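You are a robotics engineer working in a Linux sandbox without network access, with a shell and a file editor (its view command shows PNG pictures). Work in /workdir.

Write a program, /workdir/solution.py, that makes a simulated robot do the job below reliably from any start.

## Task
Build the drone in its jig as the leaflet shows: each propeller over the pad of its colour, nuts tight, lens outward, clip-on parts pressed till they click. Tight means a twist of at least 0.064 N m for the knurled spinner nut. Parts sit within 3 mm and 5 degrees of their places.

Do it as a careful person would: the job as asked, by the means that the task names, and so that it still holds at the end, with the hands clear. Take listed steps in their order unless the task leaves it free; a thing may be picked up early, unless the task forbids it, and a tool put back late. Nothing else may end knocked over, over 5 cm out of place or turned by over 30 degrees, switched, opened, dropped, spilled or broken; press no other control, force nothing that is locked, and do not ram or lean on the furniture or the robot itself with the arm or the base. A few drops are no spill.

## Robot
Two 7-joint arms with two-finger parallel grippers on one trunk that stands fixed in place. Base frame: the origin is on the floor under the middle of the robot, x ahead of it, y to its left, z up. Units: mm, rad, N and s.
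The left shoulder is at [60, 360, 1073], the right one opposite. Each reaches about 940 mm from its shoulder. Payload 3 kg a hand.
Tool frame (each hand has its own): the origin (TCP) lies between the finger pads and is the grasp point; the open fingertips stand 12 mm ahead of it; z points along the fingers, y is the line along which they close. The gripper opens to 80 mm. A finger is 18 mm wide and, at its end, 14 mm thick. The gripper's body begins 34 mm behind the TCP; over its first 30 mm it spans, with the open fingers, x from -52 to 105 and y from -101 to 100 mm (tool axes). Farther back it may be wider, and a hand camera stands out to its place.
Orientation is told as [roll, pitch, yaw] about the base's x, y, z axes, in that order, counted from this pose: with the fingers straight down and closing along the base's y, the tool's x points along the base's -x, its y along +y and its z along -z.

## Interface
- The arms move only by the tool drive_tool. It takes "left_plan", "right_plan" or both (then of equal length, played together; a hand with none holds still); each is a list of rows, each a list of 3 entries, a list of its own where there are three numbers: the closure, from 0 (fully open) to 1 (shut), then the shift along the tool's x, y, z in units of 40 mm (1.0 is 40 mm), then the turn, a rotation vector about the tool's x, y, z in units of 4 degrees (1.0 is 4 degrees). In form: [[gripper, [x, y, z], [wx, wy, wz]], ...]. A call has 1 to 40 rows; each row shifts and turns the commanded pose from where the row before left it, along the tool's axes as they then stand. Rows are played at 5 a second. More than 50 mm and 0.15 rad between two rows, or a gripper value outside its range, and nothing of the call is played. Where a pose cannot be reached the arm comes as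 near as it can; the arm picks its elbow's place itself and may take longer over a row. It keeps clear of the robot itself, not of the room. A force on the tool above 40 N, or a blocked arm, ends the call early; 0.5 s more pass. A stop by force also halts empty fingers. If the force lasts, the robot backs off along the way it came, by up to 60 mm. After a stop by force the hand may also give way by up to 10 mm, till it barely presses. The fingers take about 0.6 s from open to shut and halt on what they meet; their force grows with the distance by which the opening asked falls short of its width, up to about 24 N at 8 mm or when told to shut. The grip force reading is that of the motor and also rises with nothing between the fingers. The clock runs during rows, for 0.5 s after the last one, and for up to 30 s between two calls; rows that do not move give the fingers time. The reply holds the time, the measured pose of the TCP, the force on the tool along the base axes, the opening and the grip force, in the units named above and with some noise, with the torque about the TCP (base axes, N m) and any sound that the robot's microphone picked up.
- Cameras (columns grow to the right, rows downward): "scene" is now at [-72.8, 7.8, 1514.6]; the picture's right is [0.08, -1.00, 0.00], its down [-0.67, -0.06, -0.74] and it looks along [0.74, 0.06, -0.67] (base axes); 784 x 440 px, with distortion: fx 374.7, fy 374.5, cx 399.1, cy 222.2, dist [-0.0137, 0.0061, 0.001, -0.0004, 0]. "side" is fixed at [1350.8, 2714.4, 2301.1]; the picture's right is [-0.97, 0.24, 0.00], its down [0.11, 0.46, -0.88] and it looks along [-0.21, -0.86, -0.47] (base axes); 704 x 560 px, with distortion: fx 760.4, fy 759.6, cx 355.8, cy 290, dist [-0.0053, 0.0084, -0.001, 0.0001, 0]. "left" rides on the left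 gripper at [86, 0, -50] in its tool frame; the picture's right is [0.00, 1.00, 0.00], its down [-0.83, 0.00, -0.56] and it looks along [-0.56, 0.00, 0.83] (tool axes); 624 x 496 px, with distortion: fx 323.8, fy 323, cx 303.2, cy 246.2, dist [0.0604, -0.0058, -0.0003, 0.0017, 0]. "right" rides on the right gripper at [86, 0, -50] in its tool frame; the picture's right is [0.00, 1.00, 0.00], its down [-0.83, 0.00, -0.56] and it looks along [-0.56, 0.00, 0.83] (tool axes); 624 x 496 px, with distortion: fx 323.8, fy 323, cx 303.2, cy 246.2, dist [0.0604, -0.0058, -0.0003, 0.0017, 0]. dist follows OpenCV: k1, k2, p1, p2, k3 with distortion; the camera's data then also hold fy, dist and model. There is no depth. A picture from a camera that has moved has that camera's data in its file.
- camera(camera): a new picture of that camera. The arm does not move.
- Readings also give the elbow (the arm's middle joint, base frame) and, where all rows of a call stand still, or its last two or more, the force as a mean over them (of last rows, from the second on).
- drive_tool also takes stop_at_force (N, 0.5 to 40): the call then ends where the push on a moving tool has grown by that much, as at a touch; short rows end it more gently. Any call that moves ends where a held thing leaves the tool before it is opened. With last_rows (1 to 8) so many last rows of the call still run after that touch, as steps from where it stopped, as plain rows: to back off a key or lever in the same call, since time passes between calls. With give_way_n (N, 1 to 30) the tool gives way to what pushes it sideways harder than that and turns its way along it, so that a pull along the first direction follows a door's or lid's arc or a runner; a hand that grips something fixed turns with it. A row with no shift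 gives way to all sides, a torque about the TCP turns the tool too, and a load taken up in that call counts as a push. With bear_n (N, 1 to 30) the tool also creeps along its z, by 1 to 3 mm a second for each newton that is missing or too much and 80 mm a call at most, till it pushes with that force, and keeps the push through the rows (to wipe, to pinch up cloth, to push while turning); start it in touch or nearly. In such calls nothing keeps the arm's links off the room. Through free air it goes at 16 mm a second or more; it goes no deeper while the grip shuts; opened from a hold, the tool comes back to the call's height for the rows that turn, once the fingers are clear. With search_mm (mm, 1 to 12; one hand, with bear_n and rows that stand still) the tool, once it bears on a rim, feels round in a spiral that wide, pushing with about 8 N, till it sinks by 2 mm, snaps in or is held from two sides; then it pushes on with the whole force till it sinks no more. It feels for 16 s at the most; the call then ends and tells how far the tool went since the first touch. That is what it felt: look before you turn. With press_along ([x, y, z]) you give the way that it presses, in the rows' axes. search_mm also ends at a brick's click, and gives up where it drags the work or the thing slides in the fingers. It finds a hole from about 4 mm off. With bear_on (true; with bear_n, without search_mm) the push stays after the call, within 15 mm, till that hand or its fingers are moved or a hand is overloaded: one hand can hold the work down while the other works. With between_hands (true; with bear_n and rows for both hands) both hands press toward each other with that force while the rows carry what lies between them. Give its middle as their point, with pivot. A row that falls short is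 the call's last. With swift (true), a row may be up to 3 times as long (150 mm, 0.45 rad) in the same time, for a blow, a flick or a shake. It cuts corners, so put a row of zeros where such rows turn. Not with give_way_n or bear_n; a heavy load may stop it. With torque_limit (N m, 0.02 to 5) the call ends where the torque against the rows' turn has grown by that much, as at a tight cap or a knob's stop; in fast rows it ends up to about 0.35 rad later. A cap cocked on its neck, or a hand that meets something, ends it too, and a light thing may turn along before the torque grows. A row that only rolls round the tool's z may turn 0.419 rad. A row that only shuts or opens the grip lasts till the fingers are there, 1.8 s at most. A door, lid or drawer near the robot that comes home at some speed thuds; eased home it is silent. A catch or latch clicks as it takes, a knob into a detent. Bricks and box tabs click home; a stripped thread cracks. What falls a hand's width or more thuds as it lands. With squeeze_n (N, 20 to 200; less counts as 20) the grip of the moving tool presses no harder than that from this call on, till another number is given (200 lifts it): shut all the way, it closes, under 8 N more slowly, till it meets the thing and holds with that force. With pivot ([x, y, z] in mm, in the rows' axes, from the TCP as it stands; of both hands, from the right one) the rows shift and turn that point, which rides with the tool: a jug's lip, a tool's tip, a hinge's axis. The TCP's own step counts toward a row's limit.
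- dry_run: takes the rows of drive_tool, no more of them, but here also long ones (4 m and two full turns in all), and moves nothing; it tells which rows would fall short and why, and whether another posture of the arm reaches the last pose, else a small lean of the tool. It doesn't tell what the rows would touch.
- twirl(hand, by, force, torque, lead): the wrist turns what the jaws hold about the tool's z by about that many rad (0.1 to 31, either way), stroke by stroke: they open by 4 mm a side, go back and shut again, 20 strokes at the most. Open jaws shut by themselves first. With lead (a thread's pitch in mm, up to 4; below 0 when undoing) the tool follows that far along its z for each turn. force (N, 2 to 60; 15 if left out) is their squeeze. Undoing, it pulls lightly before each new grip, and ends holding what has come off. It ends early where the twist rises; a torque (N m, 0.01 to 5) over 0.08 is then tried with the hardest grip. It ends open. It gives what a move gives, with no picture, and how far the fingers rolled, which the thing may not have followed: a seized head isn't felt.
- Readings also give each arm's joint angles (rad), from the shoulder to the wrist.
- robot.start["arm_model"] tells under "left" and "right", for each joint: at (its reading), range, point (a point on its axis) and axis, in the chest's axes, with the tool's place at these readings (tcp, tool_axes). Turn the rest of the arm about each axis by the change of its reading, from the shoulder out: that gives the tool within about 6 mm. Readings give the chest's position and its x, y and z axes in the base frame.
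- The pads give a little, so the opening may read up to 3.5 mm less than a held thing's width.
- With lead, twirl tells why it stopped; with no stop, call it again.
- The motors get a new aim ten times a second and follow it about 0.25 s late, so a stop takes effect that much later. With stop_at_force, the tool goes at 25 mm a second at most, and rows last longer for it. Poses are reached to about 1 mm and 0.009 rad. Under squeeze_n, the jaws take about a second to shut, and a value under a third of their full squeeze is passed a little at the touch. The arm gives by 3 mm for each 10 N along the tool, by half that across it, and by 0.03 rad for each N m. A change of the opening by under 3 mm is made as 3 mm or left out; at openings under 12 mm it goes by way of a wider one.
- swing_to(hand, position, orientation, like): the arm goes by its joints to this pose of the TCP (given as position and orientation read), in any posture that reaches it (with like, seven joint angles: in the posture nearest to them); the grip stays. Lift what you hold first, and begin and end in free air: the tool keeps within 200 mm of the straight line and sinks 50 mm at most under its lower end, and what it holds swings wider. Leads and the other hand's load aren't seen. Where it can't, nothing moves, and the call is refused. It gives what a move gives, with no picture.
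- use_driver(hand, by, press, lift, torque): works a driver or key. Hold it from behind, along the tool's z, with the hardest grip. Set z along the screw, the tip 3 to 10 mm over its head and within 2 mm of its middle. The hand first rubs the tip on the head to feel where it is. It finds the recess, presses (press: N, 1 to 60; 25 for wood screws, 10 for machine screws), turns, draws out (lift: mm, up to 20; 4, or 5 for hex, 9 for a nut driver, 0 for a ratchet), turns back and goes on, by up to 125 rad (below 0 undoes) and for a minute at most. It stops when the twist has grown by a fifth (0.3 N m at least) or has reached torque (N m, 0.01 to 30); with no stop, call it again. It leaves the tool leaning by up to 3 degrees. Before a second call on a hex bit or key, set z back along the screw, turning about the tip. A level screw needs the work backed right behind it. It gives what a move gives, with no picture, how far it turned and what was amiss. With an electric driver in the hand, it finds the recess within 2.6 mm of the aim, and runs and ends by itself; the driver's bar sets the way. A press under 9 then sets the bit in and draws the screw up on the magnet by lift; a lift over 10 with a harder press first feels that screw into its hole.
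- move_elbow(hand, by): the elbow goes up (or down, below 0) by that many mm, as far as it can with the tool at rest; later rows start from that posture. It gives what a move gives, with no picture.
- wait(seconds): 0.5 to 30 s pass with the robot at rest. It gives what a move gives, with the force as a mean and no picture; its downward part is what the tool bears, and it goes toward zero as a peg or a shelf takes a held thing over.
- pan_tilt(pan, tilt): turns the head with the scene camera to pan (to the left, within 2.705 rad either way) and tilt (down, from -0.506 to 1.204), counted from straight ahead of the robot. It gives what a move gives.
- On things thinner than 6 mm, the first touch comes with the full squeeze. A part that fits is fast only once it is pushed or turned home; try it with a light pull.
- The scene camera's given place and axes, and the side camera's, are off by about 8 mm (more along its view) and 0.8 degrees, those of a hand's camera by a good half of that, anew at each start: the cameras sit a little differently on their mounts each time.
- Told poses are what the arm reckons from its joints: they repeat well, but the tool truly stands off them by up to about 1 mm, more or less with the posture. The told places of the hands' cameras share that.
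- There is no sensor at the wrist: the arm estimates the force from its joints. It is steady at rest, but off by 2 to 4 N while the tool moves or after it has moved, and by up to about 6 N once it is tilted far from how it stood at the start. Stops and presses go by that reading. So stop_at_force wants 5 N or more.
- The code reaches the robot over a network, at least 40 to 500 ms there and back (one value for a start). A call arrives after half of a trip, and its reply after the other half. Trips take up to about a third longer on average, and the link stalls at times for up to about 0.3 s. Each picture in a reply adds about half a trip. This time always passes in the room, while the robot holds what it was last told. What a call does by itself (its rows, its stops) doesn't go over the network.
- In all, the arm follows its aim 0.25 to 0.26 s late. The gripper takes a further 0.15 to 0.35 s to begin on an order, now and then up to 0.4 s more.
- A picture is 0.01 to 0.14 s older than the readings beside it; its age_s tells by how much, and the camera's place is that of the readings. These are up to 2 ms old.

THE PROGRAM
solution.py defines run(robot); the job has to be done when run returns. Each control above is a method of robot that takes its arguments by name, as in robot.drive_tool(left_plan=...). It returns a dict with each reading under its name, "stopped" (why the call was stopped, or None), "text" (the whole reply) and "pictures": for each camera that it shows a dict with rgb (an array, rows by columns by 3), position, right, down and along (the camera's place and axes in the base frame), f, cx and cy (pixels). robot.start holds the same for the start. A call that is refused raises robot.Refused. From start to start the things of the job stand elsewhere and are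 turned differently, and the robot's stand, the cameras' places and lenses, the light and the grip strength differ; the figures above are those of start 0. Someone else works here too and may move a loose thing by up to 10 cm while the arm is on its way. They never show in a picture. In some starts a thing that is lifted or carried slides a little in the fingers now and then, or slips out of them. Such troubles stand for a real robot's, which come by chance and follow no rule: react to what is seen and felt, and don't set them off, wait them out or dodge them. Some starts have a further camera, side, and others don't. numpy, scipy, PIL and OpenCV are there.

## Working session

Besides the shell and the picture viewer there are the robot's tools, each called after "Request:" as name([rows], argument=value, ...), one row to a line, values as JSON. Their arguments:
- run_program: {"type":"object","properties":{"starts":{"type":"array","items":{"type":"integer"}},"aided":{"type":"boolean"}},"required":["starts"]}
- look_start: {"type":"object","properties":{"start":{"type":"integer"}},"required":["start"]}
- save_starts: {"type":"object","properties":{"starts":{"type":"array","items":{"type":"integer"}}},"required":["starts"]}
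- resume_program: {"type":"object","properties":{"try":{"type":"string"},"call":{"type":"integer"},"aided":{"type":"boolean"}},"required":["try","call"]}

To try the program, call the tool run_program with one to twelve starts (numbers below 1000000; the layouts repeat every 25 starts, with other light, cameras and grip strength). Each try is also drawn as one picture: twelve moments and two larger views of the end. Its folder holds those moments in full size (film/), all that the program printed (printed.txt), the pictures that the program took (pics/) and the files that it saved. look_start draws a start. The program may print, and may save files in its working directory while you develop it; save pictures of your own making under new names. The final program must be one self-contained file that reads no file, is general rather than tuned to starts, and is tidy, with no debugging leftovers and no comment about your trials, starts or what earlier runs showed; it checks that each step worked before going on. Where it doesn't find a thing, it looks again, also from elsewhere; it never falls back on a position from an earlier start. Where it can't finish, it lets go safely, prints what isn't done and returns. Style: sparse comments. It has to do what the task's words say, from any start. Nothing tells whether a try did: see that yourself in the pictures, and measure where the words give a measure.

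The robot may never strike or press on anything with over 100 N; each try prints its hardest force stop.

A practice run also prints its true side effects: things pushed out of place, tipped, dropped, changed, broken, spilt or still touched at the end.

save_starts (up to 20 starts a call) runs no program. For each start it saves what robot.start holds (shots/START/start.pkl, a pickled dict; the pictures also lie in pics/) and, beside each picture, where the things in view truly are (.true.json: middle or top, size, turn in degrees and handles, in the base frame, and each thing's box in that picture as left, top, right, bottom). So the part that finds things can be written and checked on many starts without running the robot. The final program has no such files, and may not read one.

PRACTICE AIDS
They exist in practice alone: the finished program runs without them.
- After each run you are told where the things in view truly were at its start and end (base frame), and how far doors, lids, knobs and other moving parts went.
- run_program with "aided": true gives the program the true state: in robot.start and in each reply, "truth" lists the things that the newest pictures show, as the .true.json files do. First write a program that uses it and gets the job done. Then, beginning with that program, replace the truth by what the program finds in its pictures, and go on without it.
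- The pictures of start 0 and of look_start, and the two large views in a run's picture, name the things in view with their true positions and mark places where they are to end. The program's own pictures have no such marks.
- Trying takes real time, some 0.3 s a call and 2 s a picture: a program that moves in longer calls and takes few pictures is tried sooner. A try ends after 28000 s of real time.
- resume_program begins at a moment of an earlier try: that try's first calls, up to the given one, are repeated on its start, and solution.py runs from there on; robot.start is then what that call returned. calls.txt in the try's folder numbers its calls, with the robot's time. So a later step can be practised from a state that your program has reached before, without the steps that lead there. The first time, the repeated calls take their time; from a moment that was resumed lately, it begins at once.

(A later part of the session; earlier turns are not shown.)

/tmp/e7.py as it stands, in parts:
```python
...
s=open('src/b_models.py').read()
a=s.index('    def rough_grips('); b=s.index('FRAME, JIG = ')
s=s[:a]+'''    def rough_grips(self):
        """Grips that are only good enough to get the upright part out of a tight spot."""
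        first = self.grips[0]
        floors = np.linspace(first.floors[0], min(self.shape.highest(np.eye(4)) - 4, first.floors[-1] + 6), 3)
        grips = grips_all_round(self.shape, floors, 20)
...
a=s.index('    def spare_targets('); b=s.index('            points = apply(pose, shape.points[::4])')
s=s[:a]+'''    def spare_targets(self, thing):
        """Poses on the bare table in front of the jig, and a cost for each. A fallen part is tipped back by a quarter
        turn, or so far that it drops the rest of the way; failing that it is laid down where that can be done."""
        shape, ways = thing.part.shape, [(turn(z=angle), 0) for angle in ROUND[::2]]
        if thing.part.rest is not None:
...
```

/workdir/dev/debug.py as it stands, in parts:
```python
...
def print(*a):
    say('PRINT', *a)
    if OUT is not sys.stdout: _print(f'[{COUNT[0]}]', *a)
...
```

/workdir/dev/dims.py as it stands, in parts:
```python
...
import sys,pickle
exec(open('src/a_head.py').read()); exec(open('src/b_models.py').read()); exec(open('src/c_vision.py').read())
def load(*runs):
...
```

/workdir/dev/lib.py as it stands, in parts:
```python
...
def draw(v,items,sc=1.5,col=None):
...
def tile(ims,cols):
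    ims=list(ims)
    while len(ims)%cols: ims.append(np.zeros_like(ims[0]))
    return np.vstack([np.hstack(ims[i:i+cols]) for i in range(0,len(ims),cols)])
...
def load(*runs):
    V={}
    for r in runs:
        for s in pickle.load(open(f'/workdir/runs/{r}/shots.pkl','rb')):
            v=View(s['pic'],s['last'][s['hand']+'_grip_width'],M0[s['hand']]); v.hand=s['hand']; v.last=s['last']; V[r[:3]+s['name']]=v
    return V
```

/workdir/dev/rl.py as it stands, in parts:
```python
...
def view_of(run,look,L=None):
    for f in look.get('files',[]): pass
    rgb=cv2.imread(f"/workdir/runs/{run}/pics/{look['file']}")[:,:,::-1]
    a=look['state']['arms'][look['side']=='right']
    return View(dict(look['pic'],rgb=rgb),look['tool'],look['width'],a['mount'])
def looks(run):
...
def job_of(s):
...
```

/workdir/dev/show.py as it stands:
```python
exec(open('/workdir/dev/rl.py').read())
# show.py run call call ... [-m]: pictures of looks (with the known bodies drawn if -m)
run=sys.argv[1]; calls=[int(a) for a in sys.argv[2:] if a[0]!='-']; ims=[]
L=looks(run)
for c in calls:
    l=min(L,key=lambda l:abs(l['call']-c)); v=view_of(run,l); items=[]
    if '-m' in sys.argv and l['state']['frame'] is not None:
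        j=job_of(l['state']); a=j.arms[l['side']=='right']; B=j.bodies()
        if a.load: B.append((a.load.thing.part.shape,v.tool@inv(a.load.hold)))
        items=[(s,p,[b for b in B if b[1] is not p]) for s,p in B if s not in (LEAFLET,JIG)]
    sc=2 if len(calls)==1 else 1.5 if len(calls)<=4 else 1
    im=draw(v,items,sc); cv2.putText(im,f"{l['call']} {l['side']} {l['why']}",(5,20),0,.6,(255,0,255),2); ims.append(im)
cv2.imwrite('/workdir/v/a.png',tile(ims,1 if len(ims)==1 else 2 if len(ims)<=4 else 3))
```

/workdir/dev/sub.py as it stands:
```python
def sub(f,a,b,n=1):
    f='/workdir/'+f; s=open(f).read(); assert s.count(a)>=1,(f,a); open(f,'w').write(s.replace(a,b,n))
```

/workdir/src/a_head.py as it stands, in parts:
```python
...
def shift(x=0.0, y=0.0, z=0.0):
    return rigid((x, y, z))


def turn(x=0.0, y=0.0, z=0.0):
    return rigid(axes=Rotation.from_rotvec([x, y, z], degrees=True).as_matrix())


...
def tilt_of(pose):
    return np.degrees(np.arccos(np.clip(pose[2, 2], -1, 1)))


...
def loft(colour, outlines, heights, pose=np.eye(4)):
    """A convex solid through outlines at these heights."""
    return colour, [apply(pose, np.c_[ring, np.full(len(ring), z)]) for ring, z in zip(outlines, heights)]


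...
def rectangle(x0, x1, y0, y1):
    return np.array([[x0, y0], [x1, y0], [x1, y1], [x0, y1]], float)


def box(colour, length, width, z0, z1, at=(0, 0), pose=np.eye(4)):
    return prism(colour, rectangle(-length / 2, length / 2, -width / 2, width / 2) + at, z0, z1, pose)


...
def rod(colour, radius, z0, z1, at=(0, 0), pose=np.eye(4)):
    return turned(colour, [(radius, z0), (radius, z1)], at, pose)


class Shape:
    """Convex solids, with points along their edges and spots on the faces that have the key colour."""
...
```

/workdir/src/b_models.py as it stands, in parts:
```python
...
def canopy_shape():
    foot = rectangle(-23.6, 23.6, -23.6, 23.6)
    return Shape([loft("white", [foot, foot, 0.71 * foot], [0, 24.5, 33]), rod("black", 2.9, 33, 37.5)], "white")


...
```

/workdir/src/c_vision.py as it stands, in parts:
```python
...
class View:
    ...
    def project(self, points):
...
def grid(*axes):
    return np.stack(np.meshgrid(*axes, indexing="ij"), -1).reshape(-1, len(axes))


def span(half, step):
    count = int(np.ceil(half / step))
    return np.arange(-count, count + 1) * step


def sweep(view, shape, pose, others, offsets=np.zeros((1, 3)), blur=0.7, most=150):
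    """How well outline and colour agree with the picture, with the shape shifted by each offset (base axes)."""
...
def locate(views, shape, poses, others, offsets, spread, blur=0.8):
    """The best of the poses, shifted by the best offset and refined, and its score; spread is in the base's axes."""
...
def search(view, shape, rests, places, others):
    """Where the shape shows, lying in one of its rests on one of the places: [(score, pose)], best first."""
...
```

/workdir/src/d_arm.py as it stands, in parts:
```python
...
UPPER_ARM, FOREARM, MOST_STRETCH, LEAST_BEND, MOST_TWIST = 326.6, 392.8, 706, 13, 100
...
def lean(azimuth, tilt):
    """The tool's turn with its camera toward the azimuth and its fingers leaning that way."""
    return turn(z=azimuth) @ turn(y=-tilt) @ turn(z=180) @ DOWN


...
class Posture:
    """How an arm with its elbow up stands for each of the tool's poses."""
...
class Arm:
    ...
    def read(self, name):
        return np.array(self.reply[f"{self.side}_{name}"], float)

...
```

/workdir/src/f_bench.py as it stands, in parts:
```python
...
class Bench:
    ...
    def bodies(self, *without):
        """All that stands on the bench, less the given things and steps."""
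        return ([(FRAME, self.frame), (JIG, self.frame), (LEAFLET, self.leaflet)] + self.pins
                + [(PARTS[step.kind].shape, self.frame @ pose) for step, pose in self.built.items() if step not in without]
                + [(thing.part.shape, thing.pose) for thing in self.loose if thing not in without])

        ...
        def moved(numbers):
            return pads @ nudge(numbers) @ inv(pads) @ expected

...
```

View /workdir/v/a.png

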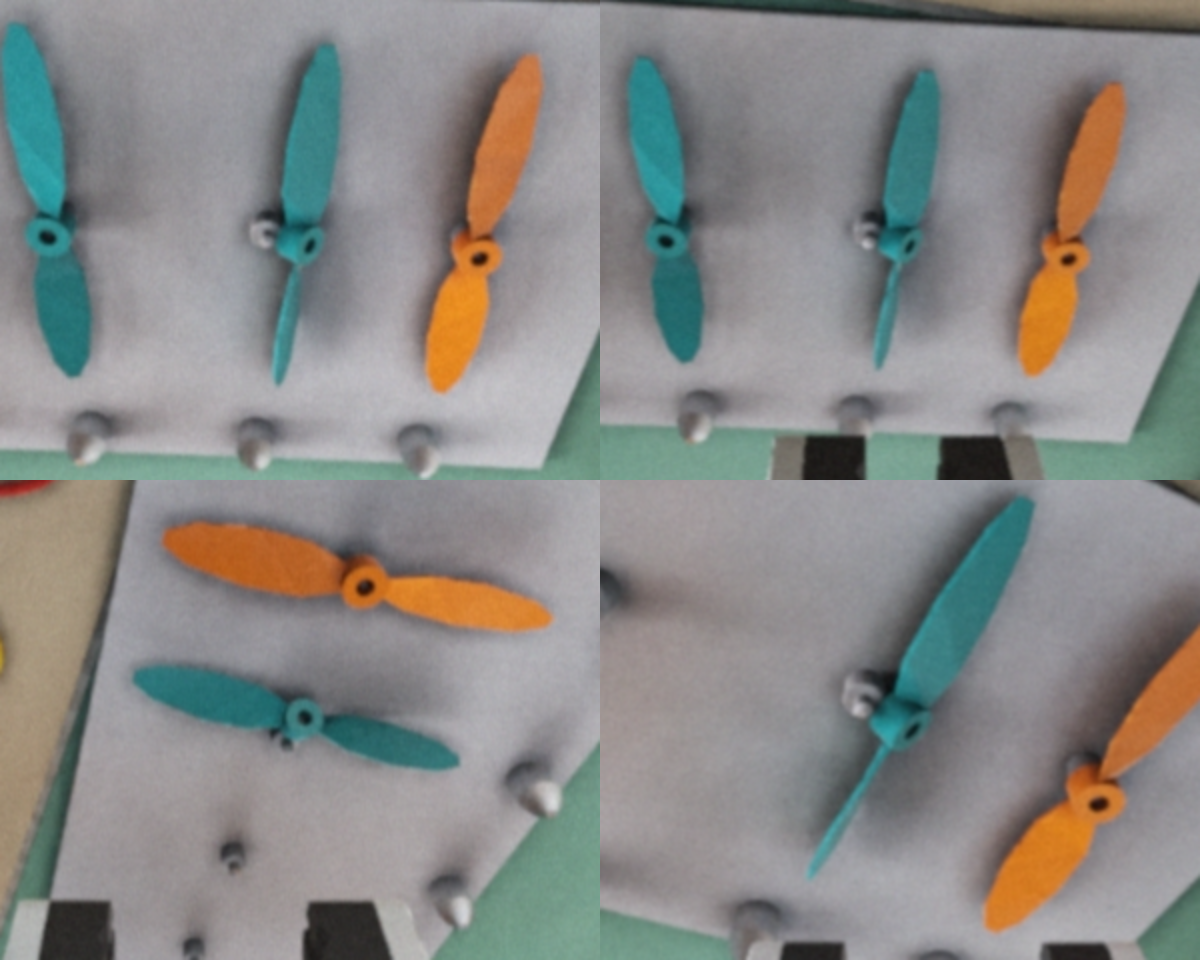

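```bash
cd /workdir && for f in runs/01[789]*/log.txt runs/021*/log.txt; do grep -B8 -E "left the tool|slipped out" $f | grep -E " take |  ! " | tail -4 | cut -c1-95 | sed "s|^|${f:5:11} |"; done 2>/dev/null | head -30; sed -n '/left the tool/,+12p' runs/021_start20/log.txt | grep -E "second|take" | cut -c1-200 | head -4; python3 - <<'E'
import re,glob
for f in sorted(glob.glob('/workdir/runs/021*/log.txt')):
    t=open(f).read()
    for blk in t.split('== ')[1:]:
        if blk.startswith('tighten'):
            g=re.findall(r'gauge [a-z ]+ nut \[([^\]]*)\] ([\d.]+)',blk); s=re.search(r'strokes (.*)',blk).group(1)
            print(f[24:26].replace('t',''),blk[8:18].split(' nut')[0].ljust(10),s.ljust(26),' '.join(f"{float(a.split()[2]):.1f}" for a,b in g),'| min score',min(b for a,b in g))
E
```

```text
017_start1/ [  37     88]     ! drive_tool stopped in row 4 (right hand): the held thing left the tool; the
017_start1/ [ 162    289]  take antenna right cost 9.2 w15.8 [ 882.59 -263.23  748.84] az-0 t15 W695 b42 r-
017_start1/ [ 179    321]  take battery right cost 13.8 w33.5 [ 909.73 -201.12  748.29] az-2 t27 W689 b25 r
017_start1/ [ 186    333]     ! drive_tool stopped in row 3 (right hand): the held thing left the tool; the
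018_start3/ [ 360    535]  take nut left cost 8.5 w15.7 [724.05 268.73 748.54] az70 t0 W591 b37 r-102 s0 ->
018_start3/ [ 368    549]     ! drive_tool stopped in row 13 (left hand): the held thing left the tool; the
018_start5/ [ 104    204]     ! drive_tool None snap
018_start5/ [ 108    209]  take antenna right cost 6.8 w15.8 [ 833.68 -295.15  748.1 ] az-10 t0 W691 b58 r-
018_start5/ [ 116    227]     ! drive_tool stopped in row 9 (right hand): the held thing left the tool; the
018_start6/ [ 124    195]  take battery left cost 10.9 w33.5 [610.6   64.54 743.28] az-140 t15 W570 b43 r50
018_start6/ [ 133    215]     ! drive_tool stopped in row 4 (left hand): the held thing left the tool; the 
018_start6/ [ 255    371]  take motor right cost 7.2 w27.3 [ 656.55 -163.02  748.11] az10 t0 W549 b32 r-172
018_start6/ [ 263    384]     ! drive_tool stopped in row 6 (right hand): the held thing left the tool; the
018_start7/ [ 276    463]  take teal propeller left cost 9.1 w14 [712.93 336.88 755.3 ] az93 t0 W574 b35 r-
018_start7/ [ 284    478]     ! drive_tool stopped in row 3 (left hand): the held thing left the tool; the 
021_start17 [ 220    405]  take teal propeller left cost 12.3 w14 [764.79 396.45 755.44] az97 t15 W633 b47 
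021_start17 [ 230    428]     ! drive_tool stopped in row 5 (left hand): the held thing left the tool; the 
021_start19 [  81    143]     ! drive_tool None snap
021_start19 [  85    147]  take canopy right cost 13.0 w47 [ 828.4  -120.36  748.49] az-2 t21 W665 b27 r-14
021_start19 [  93    161]     ! drive_tool stopped in row 5 (right hand): the held thing left the tool; the
021_start20 [ 295    565]  take orange propeller left cost 16.9 w14 [864.01 348.48 756.12] az49 t15 W693 b4
021_start20 [ 302    581]     ! drive_tool stopped in row 3 (left hand): the held thing left the tool; the 
[ 308    596]   second orange propeller 0.69 [ 94.43 287.08 -25.97] yaw -53 tilt 0.0
[ 308    596]  take orange propeller left cost 12.3 w14 [864.61 348.69 755.67] az37 t15 W687 b42 r-131 s14 -> az160 t15 W628 b63 r-2 s1
4/ far left n left 18 44.0 84.0 10       4.6 4.3 3.1 2.0 1.2 0.3 -0.4 -0.7 | min score 0.35
4/ far right  right 26 48.0 56.0 7       5.1 5.2 4.3 2.6 1.9 0.7 0.6 0.5 | min score 0.26
4/ near right left 0 -119.19999999999999 285.6 12 4.2 4.3 3.0 1.8 0.3 -0.4 -0.5 | min score 0.41
4/ near left  left 0 -105.19999999999999 285.6 12 5.0 4.9 3.6 2.4 1.1 0.1 0.2 | min score 0.4
5/ far left n left 18 44.0 84.0 10       4.3 4.2 3.5 2.0 1.3 1.4 2.5 2.5 1.0 0.0 0.6 0.4 | min score 0.3
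5/ far right  right 28 44.0 56.0 7       4.8 4.9 4.2 2.9 2.3 1.0 0.0 0.2 | min score 0.35
5/ near right left 0 -119.19999999999999 285.6 12 4.5 4.4 3.1 1.9 0.9 -0.2 -0.2 | min score 0.43
5/ near left  left 0 -105.19999999999999 285.6 12 4.8 4.9 3.7 2.4 1.2 0.1 0.1 | min score 0.45
8/ far left n left 18 44.0 84.0 10       4.7 4.4 3.4 2.3 1.5 0.5 -0.7 -0.5 | min score 0.34
8/ far right  right 26 48.0 56.0 7       4.9 4.8 4.0 3.1 1.9 1.0 0.1 0.3 | min score 0.39
8/ near right left 0 -119.19999999999999 285.6 12 4.0 4.4 3.2 2.0 0.5 -0.5 -0.3 | min score 0.52
8/ near left  left 0 -105.19999999999999 285.6 12 4.6 4.7 3.2 2.0 0.8 0.1 -0.3 -0.2 | min score 0.26
0/ far left n left 18 44.0 84.0 10       4.4 4.1 3.5 2.7 1.4 0.5 -0.3 -0.4 | min score 0.31
0/ far right  right 26 48.0 56.0 7       4.6 4.9 3.9 2.9 2.2 0.7 -0.0 0.2 | min score 0.27
0/ near right left 0 -119.19999999999999 285.6 12 4.5 4.7 3.4 2.1 0.9 -0.1 -0.3 | min score 0.28
0/ near left  left 0 -105.19999999999999 285.6 12 4.8 5.0 3.7 2.5 1.3 0.2 0.3 | min score 0.2
1/ far left n left 18 44.0 84.0 10       4.9 4.5 3.4 2.7 1.6 0.7 -0.1 -0.7 -0.5 | min score 0.44
1/ far right  right 30 44.0 56.0 7       5.1 5.1 4.4 3.3 2.2 1.4 0.2 0.6 | min score 0.33
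1/ near right left 0 -119.19999999999999 285.6 12 4.2 4.4 3.3 1.8 0.3 -0.4 -0.6 | min score 0.48
1/ near left  left 0 -105.19999999999999 285.6 12 4.9 4.8 3.5 2.1 0.9 0.1 -0.1 | min score 0.24
3/ far left n left 18 44.0 84.0 10       4.3 4.1 3.5 2.6 1.5 0.6 -0.5 -0.6 | min score 0.37
3/ far right  right 26 48.0 56.0 7       5.2 5.2 4.4 3.4 2.0 1.3 0.4 0.6 | min score 0.37
3/ near right left 0 -119.19999999999999 285.6 12 4.0 4.3 2.8 1.7 0.5 -0.4 -0.4 | min score 0.22
3/ near left  left 0 -105.19999999999999 285.6 12 4.5 4.8 3.5 2.4 1.1 0.1 0.0 | min score 0.37
4/ far left n left 18 44.0 84.0 10       4.3 4.3 3.5 2.3 1.6 0.4 -0.8 -0.6 | min score 0.36
4/ far right  right 26 48.0 56.0 7       5.1 4.8 4.2 3.0 2.3 1.1 0.1 0.3 | min score 0.41
4/ near right left 0 -119.19999999999999 285.6 12 3.9 4.2 3.0 1.9 0.8 -0.3 -0.3 | min score 0.32
4/ near left  left 0 -107.19999999999999 285.6 12 4.2 4.5 3.4 2.1 1.1 0.1 0.2 | min score 0.37
5/ far left n left 18 44.0 84.0 10       4.8 4.8 3.8 2.7 1.5 0.9 -0.0 -0.6 -0.6 | min score 0.39
5/ far right  right 26 48.0 56.0 7       4.5 4.7 3.7 2.7 1.8 0.9 -0.1 0.2 | min score 0.3
5/ near right left 0 -119.19999999999999 285.6 12 4.3 4.4 3.0 1.9 0.5 -0.4 -0.6 | min score 0.38
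5/ near left  left 0 -105.19999999999999 285.6 12 4.7 4.7 3.4 2.1 0.8 -0.2 -0.1 | min score 0.44
```

```bash
cd /workdir && cat > dev/t21.py <<'E'
exec(open('/workdir/dev/rl.py').read())
def j2(sign,T):
    p=Posture(sign,T[None]); w=p.joints[0,2]-[60,360*sign,1073]; S=np.linalg.norm(w)
    return np.pi/2-np.arcsin(w[2]/S)-np.arccos((S*S+UPPER_ARM**2-FOREARM**2)/(2*S*UPPER_ARM))-np.radians(14.6)
if __name__=='__main__':
    st=pickle.load(open('shots/0/start.pkl','rb')); print([ (np.round(j['range'],2).tolist()) for j in st['arm_model']['left']['joints']] if 'joints' in st['arm_model']['left'] else st['arm_model']['left'])
    D=collections.defaultdict(list)
    for f in sorted(glob.glob('runs/021*/log.pkl')):
        for l in pickle.load(open(f,'rb'))['looks']: D[l['why']].append(j2(1 if l['side']=='left' else -1,l['tool']))
    for k,v in D.items(): print(k,len(v),np.percentile(v,[0,2,10,50,100]))
    for p in [(430,480,1020),(560,560,960),(600,560,940),(620,520,950),(560,620,940),(640,560,960)]:
        for az in (40,0,90): print(p,az,round(j2(1,shift(*p)@lean(az,0)),2),end=' | ')
        print()
    S=[pickle.load(open(f'shots/{n}/start.pkl','rb')) for n in range(25)]
    print(np.array([[s['left_joint angles'][1],s['right_joint angles'][1]] for s in S]).T)
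E
python3 dev/t21.py; grep -h RECOVER runs/021*/log.txt | sed 's/array//g' | cut -c1-220 | awk 'NR%5==0'
```

```text
{'at': [0.22585, 0.24138, 0.07522, 1.70693, -0.01798, 1.19311, 0.30578], 'range': [[-2.86234, 2.86234], [-1.72788, 1.72788], [-2.86234, 2.86234], [0.10472, 3.03687], [-2.86234, 2.86234], [-0.57596, 3.12414], [-3.64774, 2.07694]], 'point': [[60.0, 360.0, 0.0], [60.0, 360.0, 0.0], [133.6, 343.1, 306.8], [210.1, 319.2, 287.2], [580.0, 204.0, 222.6], [580.0, 204.0, 222.6], [664.0, 177.3, 115.7]], 'axis': [[0.0, 0.0, -1.0], [0.224, 0.9746, 0.0], [-0.233, 0.0535, -0.971], [0.2944, 0.9555, -0.0179], [-0.8867, 0.2801, 0.3679], [0.3007, 0.9537, -0.0013], [-0.0004, 0.0015, 1.0]], 'slides': [False, False, False, False, False, False, False], 'tcp': [664.0, 177.2, 15.7], 'tool_axes': [[-1.0, -0.0003, -0.0004], [-0.0003, 1.0, -0.0015], [0.0004, -0.0015, -1.0]]}
find_jig 24 [-0.32 -0.3  -0.24 -0.1   0.2 ]
look_at 266 [0.36 0.38 0.51 0.87 1.17]
take 206 [0.47 0.53 0.58 0.87 1.24]
sight_load 267 [0.56 0.58 0.76 1.04 1.22]
fit 181 [0.53 0.59 0.66 1.04 1.25]
set_aside 38 [0.57 0.58 0.69 0.74 0.86]
press_home 12 [1.04 1.04 1.04 1.05 1.06]
align 34 [0.5  0.51 0.68 0.93 1.08]
tighten 247 [0.6  0.6  0.66 1.11 1.22]
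(430, 480, 1020) 40 -0.42 | (430, 480, 1020) 0 -0.42 | (430, 480, 1020) 90 -0.42 | 
(560, 560, 960) 40 0.12 | (560, 560, 960) 0 0.12 | (560, 560, 960) 90 0.12 | 
(600, 560, 940) 40 0.25 | (600, 560, 940) 0 0.25 | (600, 560, 940) 90 0.25 | 
(620, 520, 950) 40 0.25 | (620, 520, 950) 0 0.25 | (620, 520, 950) 90 0.25 | 
(560, 620, 940) 40 0.22 | (560, 620, 940) 0 0.22 | (560, 620, 940) 90 0.22 | 
(640, 560, 960) 40 0.32 | (640, 560, 960) 0 0.32 | (640, 560, 960) 90 0.32 | 
[[ 0.24 -0.07  0.06  0.07  0.22 -0.1   0.    0.04  0.26  0.    0.26  0.2  -0.23 -0.39  0.06  0.2  -0.05 -0.19 -0.17  0.1  -0.03 -0.2   0.06  0.02 -0.24]
 [-0.23 -0.16 -0.17 -0.34 -0.34 -0.05 -0.05 -0.13 -0.22 -0.17 -0.24 -0.39 -0.25  0.09 -0.14 -0.12 -0.14 -0.13 -0.08 -0.33 -0.27 -0.15  0.09  0.02 -0.02]]
[ 260    495]  RECOVER [('left', ([854.1, 155.4, 837.1]), 31.9, ([ 0.27,  1.04,  0.01,  1.13, -0.36,  0.7 , -2.27])), ('right', ([ 429.1, -479.4, 1018.9]), 42.1, ([-0.72, -0.46,  0.4 ,  2.65,  0.22,  0.93, -2.93]))]
[ 595   1025]  RECOVER [('left', ([853.9, 154.2, 846.6]), 12.7, ([ 0.25,  1.02,  0.05,  1.15, -0.4 ,  0.7 , -2.26])), ('right', ([ 429.1, -479.4, 1018.9]), 42.1, ([-0.72, -0.46,  0.4 ,  2.65,  0.22,  0.93, -2.93]))]
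[ 427   1012]  RECOVER [('left', ([782.1, 401.4, 890.3]), 31.9, ([-2.48, -1.12,  2.04,  1.39,  1.01,  1.24, -1.56])), ('right', ([ 429.8, -479.8, 1019.5]), 41.8, ([-2.44,  0.73,  2.17,  2.6 , -0.67,  1.11, -2.23]))]
[ 146    484]  RECOVER [('left', ([905.9, 355.5, 901.9]), 79.9, ([-0.08,  0.96,  0.14,  1.2 , -0.6 ,  0.52, -2.37])), ('right', ([ 429.9, -480.5, 1019.6]), 11.8, ([-0.33, -0.42,  0.01,  2.65,  0.01,  0.92, -2.76]))]
[ 302    581]  RECOVER [('left', ([864.1, 348.1, 794.3]), 0.0, ([-0.04,  1.14,  0.14,  1.03, -0.44,  0.85, -2.01])), ('right', ([ 429.7, -480. , 1018.7]), 42.5, ([-1.04, -0.55,  0.72,  2.63,  0.43,  0.98, -3.09]))]
[ 218    309]  RECOVER [('left', ([824.8,  62. , 844. ]), 49.5, ([ 0.18,  1.07,  0.31,  1.09, -0.44,  0.76, -2.75])), ('right', ([ 428.9, -479.1, 1020.4]), 47.8, ([-0.37, -0.43,  0.06,  2.65,  0.03,  0.92, -2.78]))]
[ 626   1635]  RECOVER [('left', ([ 430.9,  479.3, 1021.2]), 32.0, ([-2.52,  0.66,  2.25,  2.61, -0.58,  1.07, -2.3 ])), ('right', ([752.9,  61.6, 854.2]), 40.0, ([ 0.27,  1.04,  0.44,  1.16, -0.59,  0.78, -2.66]))]
```

View /workdir/runs/021_start15/film.png

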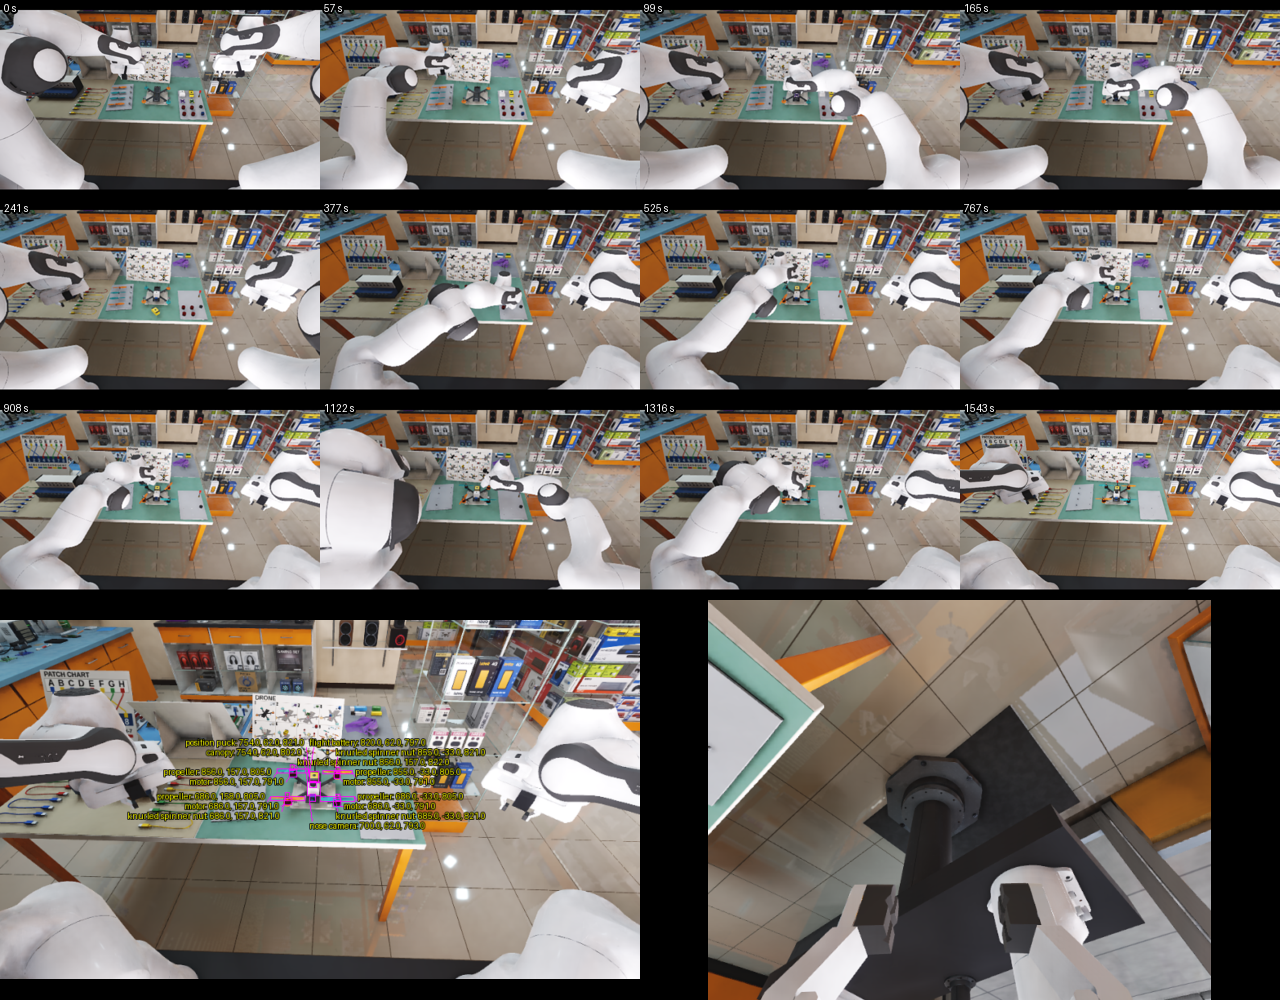

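```bash
cd /workdir && python3 dev/show.py 021_start21 410 414 425 443 461 470
```

```text
(no output)
```

View /workdir/v/a.png

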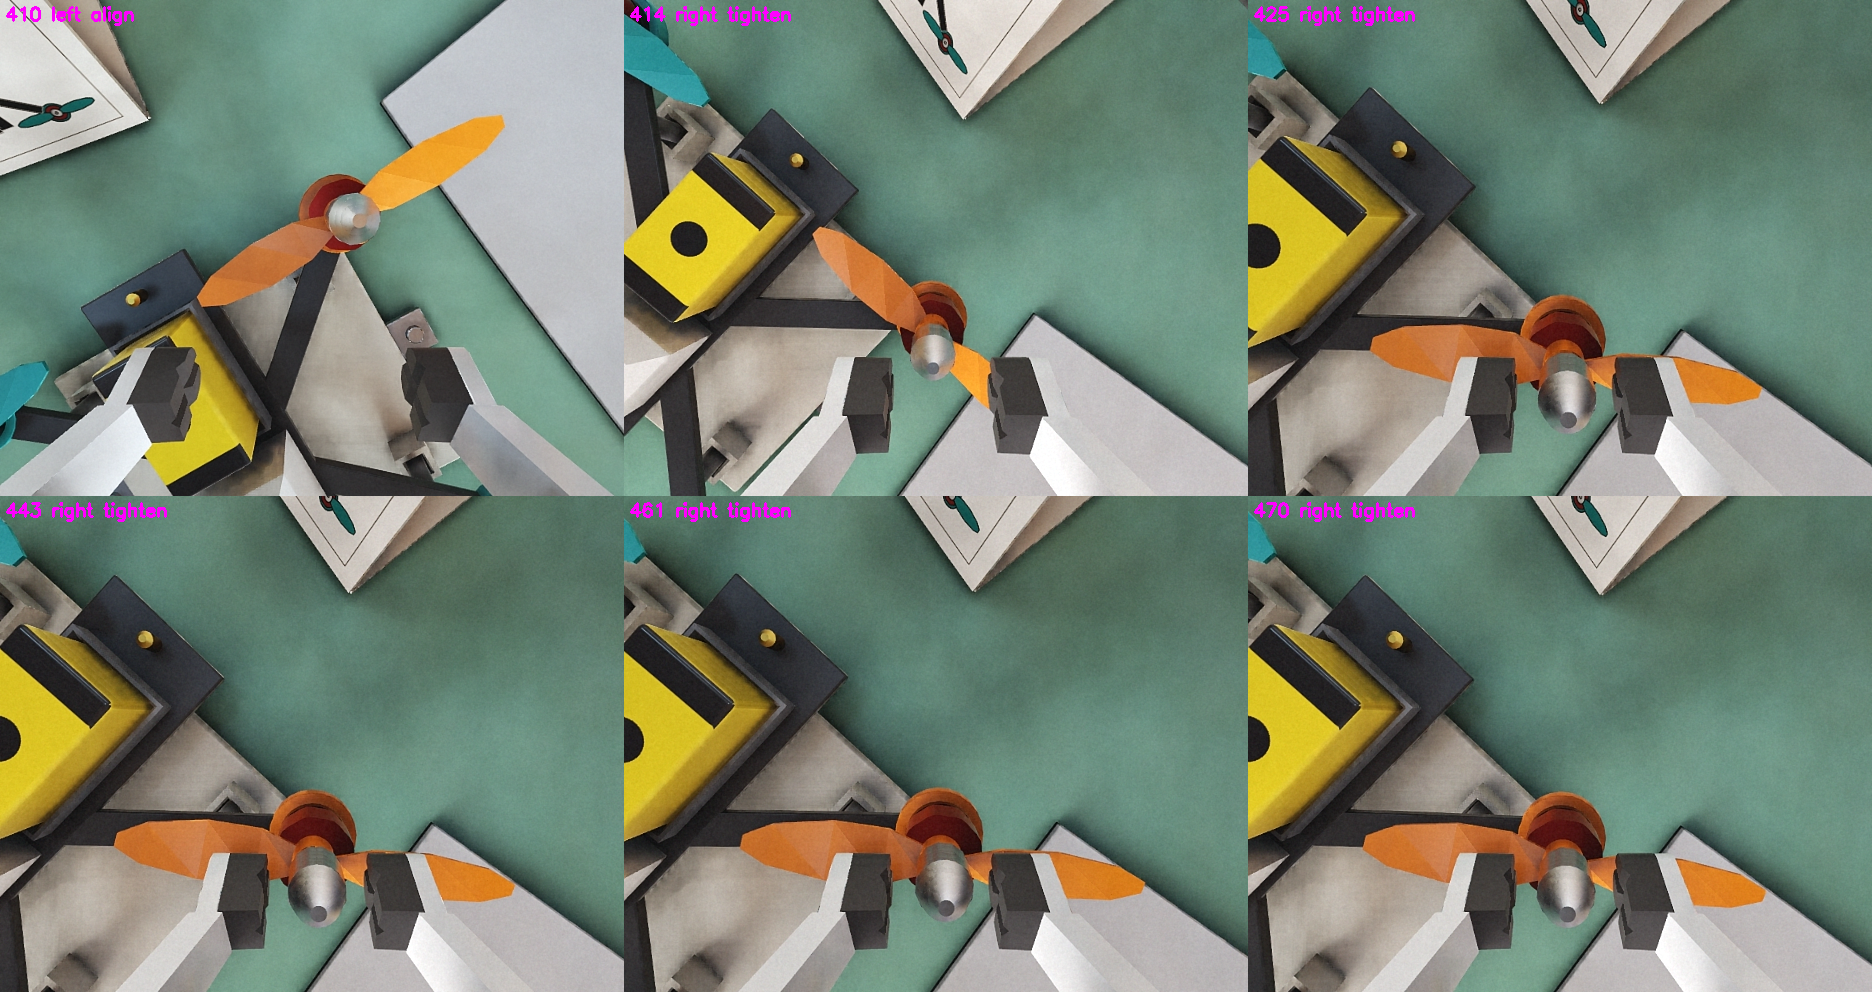

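```bash
cd /workdir && python3 - <<'E'
import re,glob,collections,numpy as np
np.set_printoptions(precision=2,suppress=True,linewidth=170)
D=collections.defaultdict(list); retry=collections.Counter(); n=collections.Counter(); rel=collections.Counter()
for f in sorted(glob.glob('/workdir/runs/021*/log.txt')):
    for blk in open(f).read().split('== ')[1:]:
        name=blk.split(' real')[0]
        if name.startswith('install') and not ('16' in f and 'prop' in name):
            g=re.findall(r'gauge [a-z ]+ \[([^\]]*)\] ([\d.]+)',blk); k=name.split()[-1]
            if g: D[k].append([*map(float,g[0][0].split()),float(g[0][1])]); n[name]+=1; retry[name]+=max(len(re.findall(r'sight',blk))-1,0); rel[name]+=blk.count('set aside')
for k,v in D.items():
    v=np.array(v); print(k.ljust(10),len(v),'z',np.percentile(v[:,2],[0,10,50,90,100]),'score',np.percentile(v[:,6],[0,50]),'xy',np.abs(v[:,:2]).max(), 'yaw',np.abs(v[:,5]).max())
print({k[8:]:(n[k],retry[k],rel[k]) for k in n})
E
grep -h "press " runs/021*/log.txt | grep -v "^.*press.* 8[12][0-9]\.[0-9]/.* 81[0-9]" | head -0; for s in 14 15 18 20 21 23 24 25; do sed -n '/== install antenna/,$p' runs/021_start$s/log.txt | grep -E "press|hold_down" | cut -c14-170; done; grep -h "align\|sweep" runs/021*/log.txt | cut -c14-60 | awk '{print $2}' | tr '\n' ' '
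```

```text
board      24 z [0.59 0.66 0.74 1.09 1.44] score [0.45 0.56] xy 0.57 yaw 0.37
camera     12 z [0.42 0.49 0.58 0.63 0.67] score [0.42 0.52] xy 0.1 yaw 0.28
canopy     11 z [0.46 0.52 0.66 0.91 1.12] score [0.44 0.54] xy 0.25 yaw 0.79
battery    11 z [0.92 2.08 3.43 4.59 4.8 ] score [0.5  0.66] xy 0.74 yaw 0.7
motor      40 z [-0.41 -0.08  0.17  0.52  1.13] score [0.24 0.42] xy 0.07 yaw 40.0
propeller  34 z [-1.13 -0.75 -0.21  0.22  0.99] score [0.41 0.64] xy 0.21 yaw 120.25
nut        32 z [3.66 4.22 4.73 5.13 5.52] score [0.23 0.45] xy 0.09 yaw 30.03
antenna    8 z [-0.58 -0.22  0.17  0.68  1.25] score [0.45 0.53] xy 0.03 yaw 20.02
puck       8 z [0.28 0.29 0.33 0.43 0.46] score [0.47 0.57] xy 0.04 yaw 20.05
{'power board': (12, 0, 0), 'flight board': (12, 0, 1), 'nose camera': (12, 0, 0), 'canopy': (11, 0, 0), 'battery': (11, 4, 12), 'far left motor': (10, 0, 0), 'far right motor': (10, 0, 0), 'near right motor': (10, 0, 0), 'near left motor': (10, 8, 0), 'far left propeller': (9, 0, 0), 'far right propeller': (9, 3, 0), 'near right propeller': (8, 2, 0), 'near left propeller': (8, 6, 0), 'far left nut': (8, 0, 0), 'far right nut': (8, 0, 0), 'near right nut': (8, 0, 0), 'near left nut': (8, 0, 0), 'antenna': (8, 0, 1), 'puck': (8, 0, 0)}
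   hold_down right az-100 t30 W581 b31 r-97 s51 sep [23.13] w 14.8 lag 2.6 [ 2.1 -0.7  5. ]
   press True 828.8/5 845.6/5 845.6/8 845.5/10 845.5/14 845.4/16 845.4/18 844.3/20 844.3/0 828.8/2
   press True 832.4/6 832.3/9 832.3/12 832.3/12 832.2/15 832.2/18 830.9/20 831.0/2
   hold_down right az-100 t30 W581 b31 r-97 s51 sep [23.4] w 14.7 lag 2.1 [-4.3  0.7  6.6]
   press True 828.3/7 845.3/3 845.3/6 845.2/8 845.2/11 845.1/12 844.3/14 844.3/0 828.4/2
   press True 832.6/9 832.5/11 832.5/13 832.4/16 832.3/19 831.4/21 831.4/3
   hold_down right az-100 t30 W581 b31 r-96 s51 sep [22.7] w 15.0 lag 1.7 [-1.4 -1.1  3. ]
   press True 828.1/3 846.1/7 846.1/10 846.0/13 845.9/15 845.9/18 845.7/20 845.1/23 845.1/2 828.2/2
   press True 832.6/6 832.6/8 832.5/11 832.5/14 832.4/17 831.3/18 831.3/2
   hold_down right az-101 t30 W581 b31 r-96 s51 sep [22.65] w 14.8 lag 1.5 [0.8 1.  4.6]
   press True 827.8/5 845.5/5 845.4/8 845.3/11 845.2/13 844.3/15 844.4/2 827.9/1
   press True 832.5/6 832.4/10 832.4/12 832.3/15 832.2/18 830.9/19 830.9/3
   hold_down right az-100 t30 W582 b31 r-97 s51 sep [22.69] w 14.3 lag 1.1 [-5.6 -0.6  2.1]
   press True 827.3/2 846.2/5 846.1/8 846.0/11 845.9/13 845.1/15 845.2/0 827.3/1
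   press True 832.7/5 832.7/8 832.7/11 832.7/14 832.6/17 832.5/19 831.4/20 831.4/1
   hold_down right az-100 t30 W581 b31 r-97 s51 sep [23.23] w 14.5 lag 2.3 [0.7 1.8 5.5]
   press True 828.7/6 845.7/4 845.7/7 845.6/10 844.6/12 844.6/3 828.7/3
   press True 832.6/6 832.6/10 832.5/12 832.6/15 832.5/18 831.4/19 831.4/2
   hold_down right az-100 t30 W582 b32 r-97 s51 sep [22.97] w 14.8 lag 2.0 [-6.   1.   5.7]
   press True 828.3/6 846.2/6 846.1/7 846.1/10 846.0/12 845.9/16 844.8/17 844.9/2 828.3/2
   press True 831.5/7 831.4/11 831.4/13 831.3/15 831.2/18 830.5/18 830.5/2
   hold_down right az-100 t30 W582 b32 r-96 s51 sep [23.12] w 14.7 lag 1.8 [-2.9 -1.8  3.5]
   press True 828.9/4 846.5/6 846.5/8 846.4/11 846.4/13 846.3/16 846.3/18 846.2/20 845.2/22 845.4/2 828.9/-1
   press True 832.9/5 832.8/8 832.8/10 832.7/13 832.7/15 832.6/18 831.5/18 831.5/-1
-80.1 -3.6 -60.1 30.1 -39.6 -70.0 -60.0 -70.5 80.2 -59.8 29.8 -70.2 79.9 -60.2 29.8 -70.0 80.0 -70.9 20.0 -79.7 -60.1 -3.3 -60.2 29.9 -60.0 79.8 -60.7 19.6 -80.0 79.7 -70.3 30.4 -59.7 11.0 
```

```bash
cd /workdir && for s in 14 18 21 24; do sed -n '/== install near left motor/,/== install far left prop/p;/== install near left propeller/,/== install far left nut/p' runs/021_start$s/log.txt | grep -E "take|sight|lower" | cut -c14-150; done
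```

```text
  take motor right cost 9.7 w27.3 [ 655.58 -205.43  747.73] az-50 t15 W526 b25 r-85 s33 -> az0 t15 W690 b45 r-130 s14
   sight [ 0.09  0.1  48.09 -0.12  0.2  -0.04] F [ 1.6  0.7 -1. ] w 27.4
   lower False off [ 0.42  0.25 27.68] F [0.6 1.2 1.8]
   sight [ 0.44  0.9  28.3  -0.13  0.02 -0.06] F [0.6 1.2 1.8] w 27.4
   sight [ 0.21 -0.04 48.69 -0.12 -0.17  0.12] F [1.3 0.4 0.7] w 27.4
   lower False off [ 0.52  0.74 27.51] F [ 2.2 -0.1  0.6]
   sight [ 0.45  0.91 27.96  0.39  0.04  0.08] F [ 2.2 -0.1  0.6] w 27.4
   sight [ 0.16  0.05 48.18  0.05 -0.01 -0.05] F [ 0.6  0.8 -0.6] w 27.4
   lower False off [ 0.14  0.19 35.34] F [0.6 1.  1.3]
   sight [ 1.96 -0.11 35.81  0.04 -0.02 -0.06] F [0.6 1.  1.3] w 27.4
   sight [ 0.21 -0.12 48.27  0.05  0.01 -0.  ] F [1.2 0.6 0.3] w 27.4
   lower True off [0.07 0.18 0.36] F [3.2 0.7 1.1]
  take orange propeller left cost 16.9 w14 [880.95 365.87 755.91] az33 t21 W689 b36 r-131 s20 -> az130 t21 W640 b69 r-24 s11
   sight [-0.26 -0.02 29.64 -0.44 -0.16  6.09] F [-0.6 -2.1  0.9] w 12.6
   sight [-0.19  0.35 29.72 -0.04 -0.11  0.22] F [ 0.   0.1 -0.1] w 12.6
   lower True off [-0.37  0.2  -0.05] F [-0.4 -0.6  0.1]
  take motor left cost 8.9 w27.3 [ 692.81 -129.25  748.5 ] az-40 t8 W693 b46 r-183 s0 -> az-10 t8 W548 b25 r-170 s3
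   sight [ 0.69  0.92 48.48 -0.02 -0.12 -0.35] F [ 0.  -1.3 -0.5] w 27.4
   lower True off [-0.23  0.19  0.42] F [-0.7 -1.2  0.5]
  take orange propeller left cost 14.7 w14 [856.15 338.17 756.06] az57 t8 W701 b54 r-116 s9 -> az-19 t8 W543 b27 r-182 s0
   sight [-0.03  0.68 29.27 -0.84 -1.21  8.96] F [0.2 0.4 1. ] w 12.7
   sight [-0.55  0.33 29.76 -0.29  0.05 -0.07] F [ 0.   0.1 -0.7] w 12.7
   lower False off [1.18 0.06 8.2 ] F [-0.4  0.8  0.5]
   sight [ 0.85  0.26  8.23  0.32  0.48 -0.01] F [-0.4  0.8  0.5] w 12.7
   sight [ 0.19 -0.26 29.22 -0.03  0.04  0.12] F [-0.4 -1.2 -0.1] w 12.7
   lower True off [ 0.18  0.65 -0.35] F [-0.8 -0.7  0.7]
  take motor left cost 9.0 w27.3 [ 683.04 -142.03  748.3 ] az-40 t8 W693 b46 r-181 s0 -> az-10 t8 W549 b26 r-170 s3
   sight [ 0.44 -0.01 48.44  0.04  0.12  0.13] F [ 0.  -0.1  0.9] w 27.3
   lower True off [0.01 0.33 0.1 ] F [1.5 0.  0.2]
  take orange propeller left cost 12.1 w14 [843.75 352.73 755.93] az87 t0 W702 b59 r-93 s0 -> az-10 t0 W572 b39 r-172 s0
   sight [-0.57  0.01 29.04  0.25 -0.1   0.11] F [-0.3  0.5  0.9] w 13.2
   lower True off [-0.19 -0.02 -0.31] F [ 0.  -0.4  1. ]
  take motor left cost 8.7 w27.3 [ 673.46 -114.79  747.96] az30 t8 W686 b51 r-105 s10 -> az-10 t8 W547 b25 r-170 s3
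   sight [ 0.94 -0.21 47.63 -0.15 -0.17 -0.13] F [ 0.7 -0.5 -0.7] w 25.2
   lower True off [-0.08 -0.61  0.49] F [-0.8 -0.3  0.8]
  take orange propeller left cost 14.2 w14 [852.53 332.98 755.33] az59 t8 W699 b54 r-113 s9 -> az-10 t8 W545 b27 r-169 s3
   sight [ 0.27 -0.13 28.43  0.32  0.79  8.82] F [ 0.1 -1.   1.4] w 12.8
   sight [ 0.23 -0.86 28.26  0.16 -0.02  0.39] F [-0.9  0.   0.8] w 12.8
   lower True off [0.18 0.18 0.24] F [-0.2 -0.9  0.2]
```

```bash
cd /workdir && python3 - <<'E'
import sys; sys.path.insert(0,'dev')
from sub import sub
# models
sub('src/b_models.py','''    return Shape([loft("white", [foot, foot, 0.71 * foot], [0, 24.5, 33]), rod("black", 2.9, 33, 37.5)], "white")''',
'''    hollow = box("hole", 40, 40, -0.05, 0)
    return Shape([loft("white", [foot, foot, 0.71 * foot], [0, 24.5, 33]), rod("black", 2.9, 33, 37.5), hollow], "white")''')
E
cat > dev/t22.py <<'E'
exec(open('/workdir/dev/rl.py').read())
run='021_start19'; L=looks(run); vs=[view_of(run,[l for l in L if l['call']==c][0]) for c in (97,105,103)]; j=job_of([l for l in L if l['call']==97][0]['state'])
ims=[]
for w in (38,40,42,43.5):
    foot = rectangle(-23.6, 23.6, -23.6, 23.6)
    sh=Shape([loft("white", [foot, foot, 0.71 * foot], [0, 24.5, 33]), rod("black", 2.9, 33, 37.5), box("hole", w, w, -0.05, 0)], "white").moved(shift(z=37.5)@turn(y=180))
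    pose,score=locate(vs,sh,[shift(784,-120,748.3)@turn(z=4)],j.bodies(),grid(span(4,1),span(4,1),span(4,1)),[2,2,2,6,6,6]); print(w,pose[:3,3],tilt_of(pose),score,[sweep(v,sh,pose,j.bodies()).round(2) for v in vs])
    if w==40:
        for v in vs:
            p=v.project(pose[:3,3]+[0,0,30])*3; ims.append(cv2.getRectSubPix(draw(v,[(sh,pose,[])],3),(450,450),tuple(p.tolist())))
cv2.imwrite('v/a.png',tile(ims,3))
E
python3 dev/t22.py
```

```text
38 [ 786.48 -118.98  743.98] 2.3376717403622234 0.09580918015854088 [array([0.22]), array([0.12]), array([0.12])]
40 [ 787.34 -119.18  745.75] 2.6263427328117133 0.11450073319188256 [array([0.28]), array([0.13]), array([0.1])]
42 [ 786.3  -118.94  744.86] 3.9212006337775205 0.14213487201896394 [array([0.27]), array([0.17]), array([0.19])]
43.5 [ 785.73 -117.1   744.66] 5.571306679074319 0.11855208505176654 [array([0.22]), array([0.14]), array([0.2])]
```

View /workdir/v/a.png

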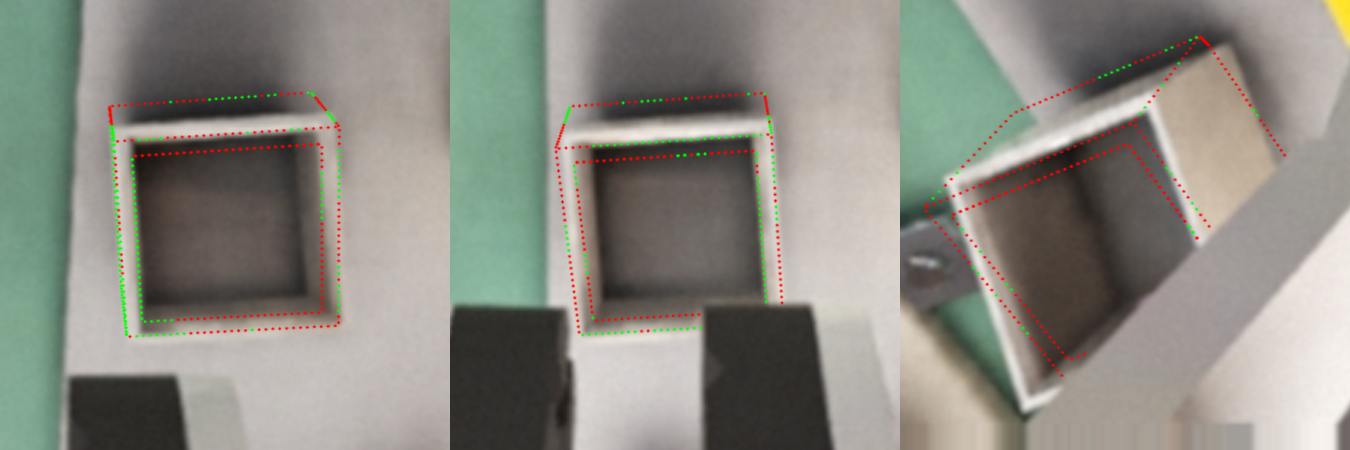

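```bash
cd /workdir && sed -i 's/\[shift(784,-120,748.3)@turn(z=4)\]/[shift(784,-120,767)@turn(a,b)@turn(z=4)@shift(z=-18.7) for a,b in grid(span(20,5),span(20,5))]/; s/span(4,1),span(4,1),span(4,1)/span(5,1),span(5,1),span(4,2)/; s/(38,40,42,43.5)/(40,42,43.5)/; s/if w==40/if w==42/' dev/t22.py && python3 dev/t22.py
```

```text
40 [ 777.51 -119.56  749.43] 21.634025849028298 0.24987121263403272 [array([0.32]), array([0.19]), array([0.36])]
42 [ 777.08 -120.05  747.6 ] 19.997440181027695 0.25296665225901044 [array([0.35]), array([0.23]), array([0.37])]
43.5 [ 776.99 -116.37  746.57] 18.15843375389014 0.23167233211753968 [array([0.34]), array([0.22]), array([0.37])]
```

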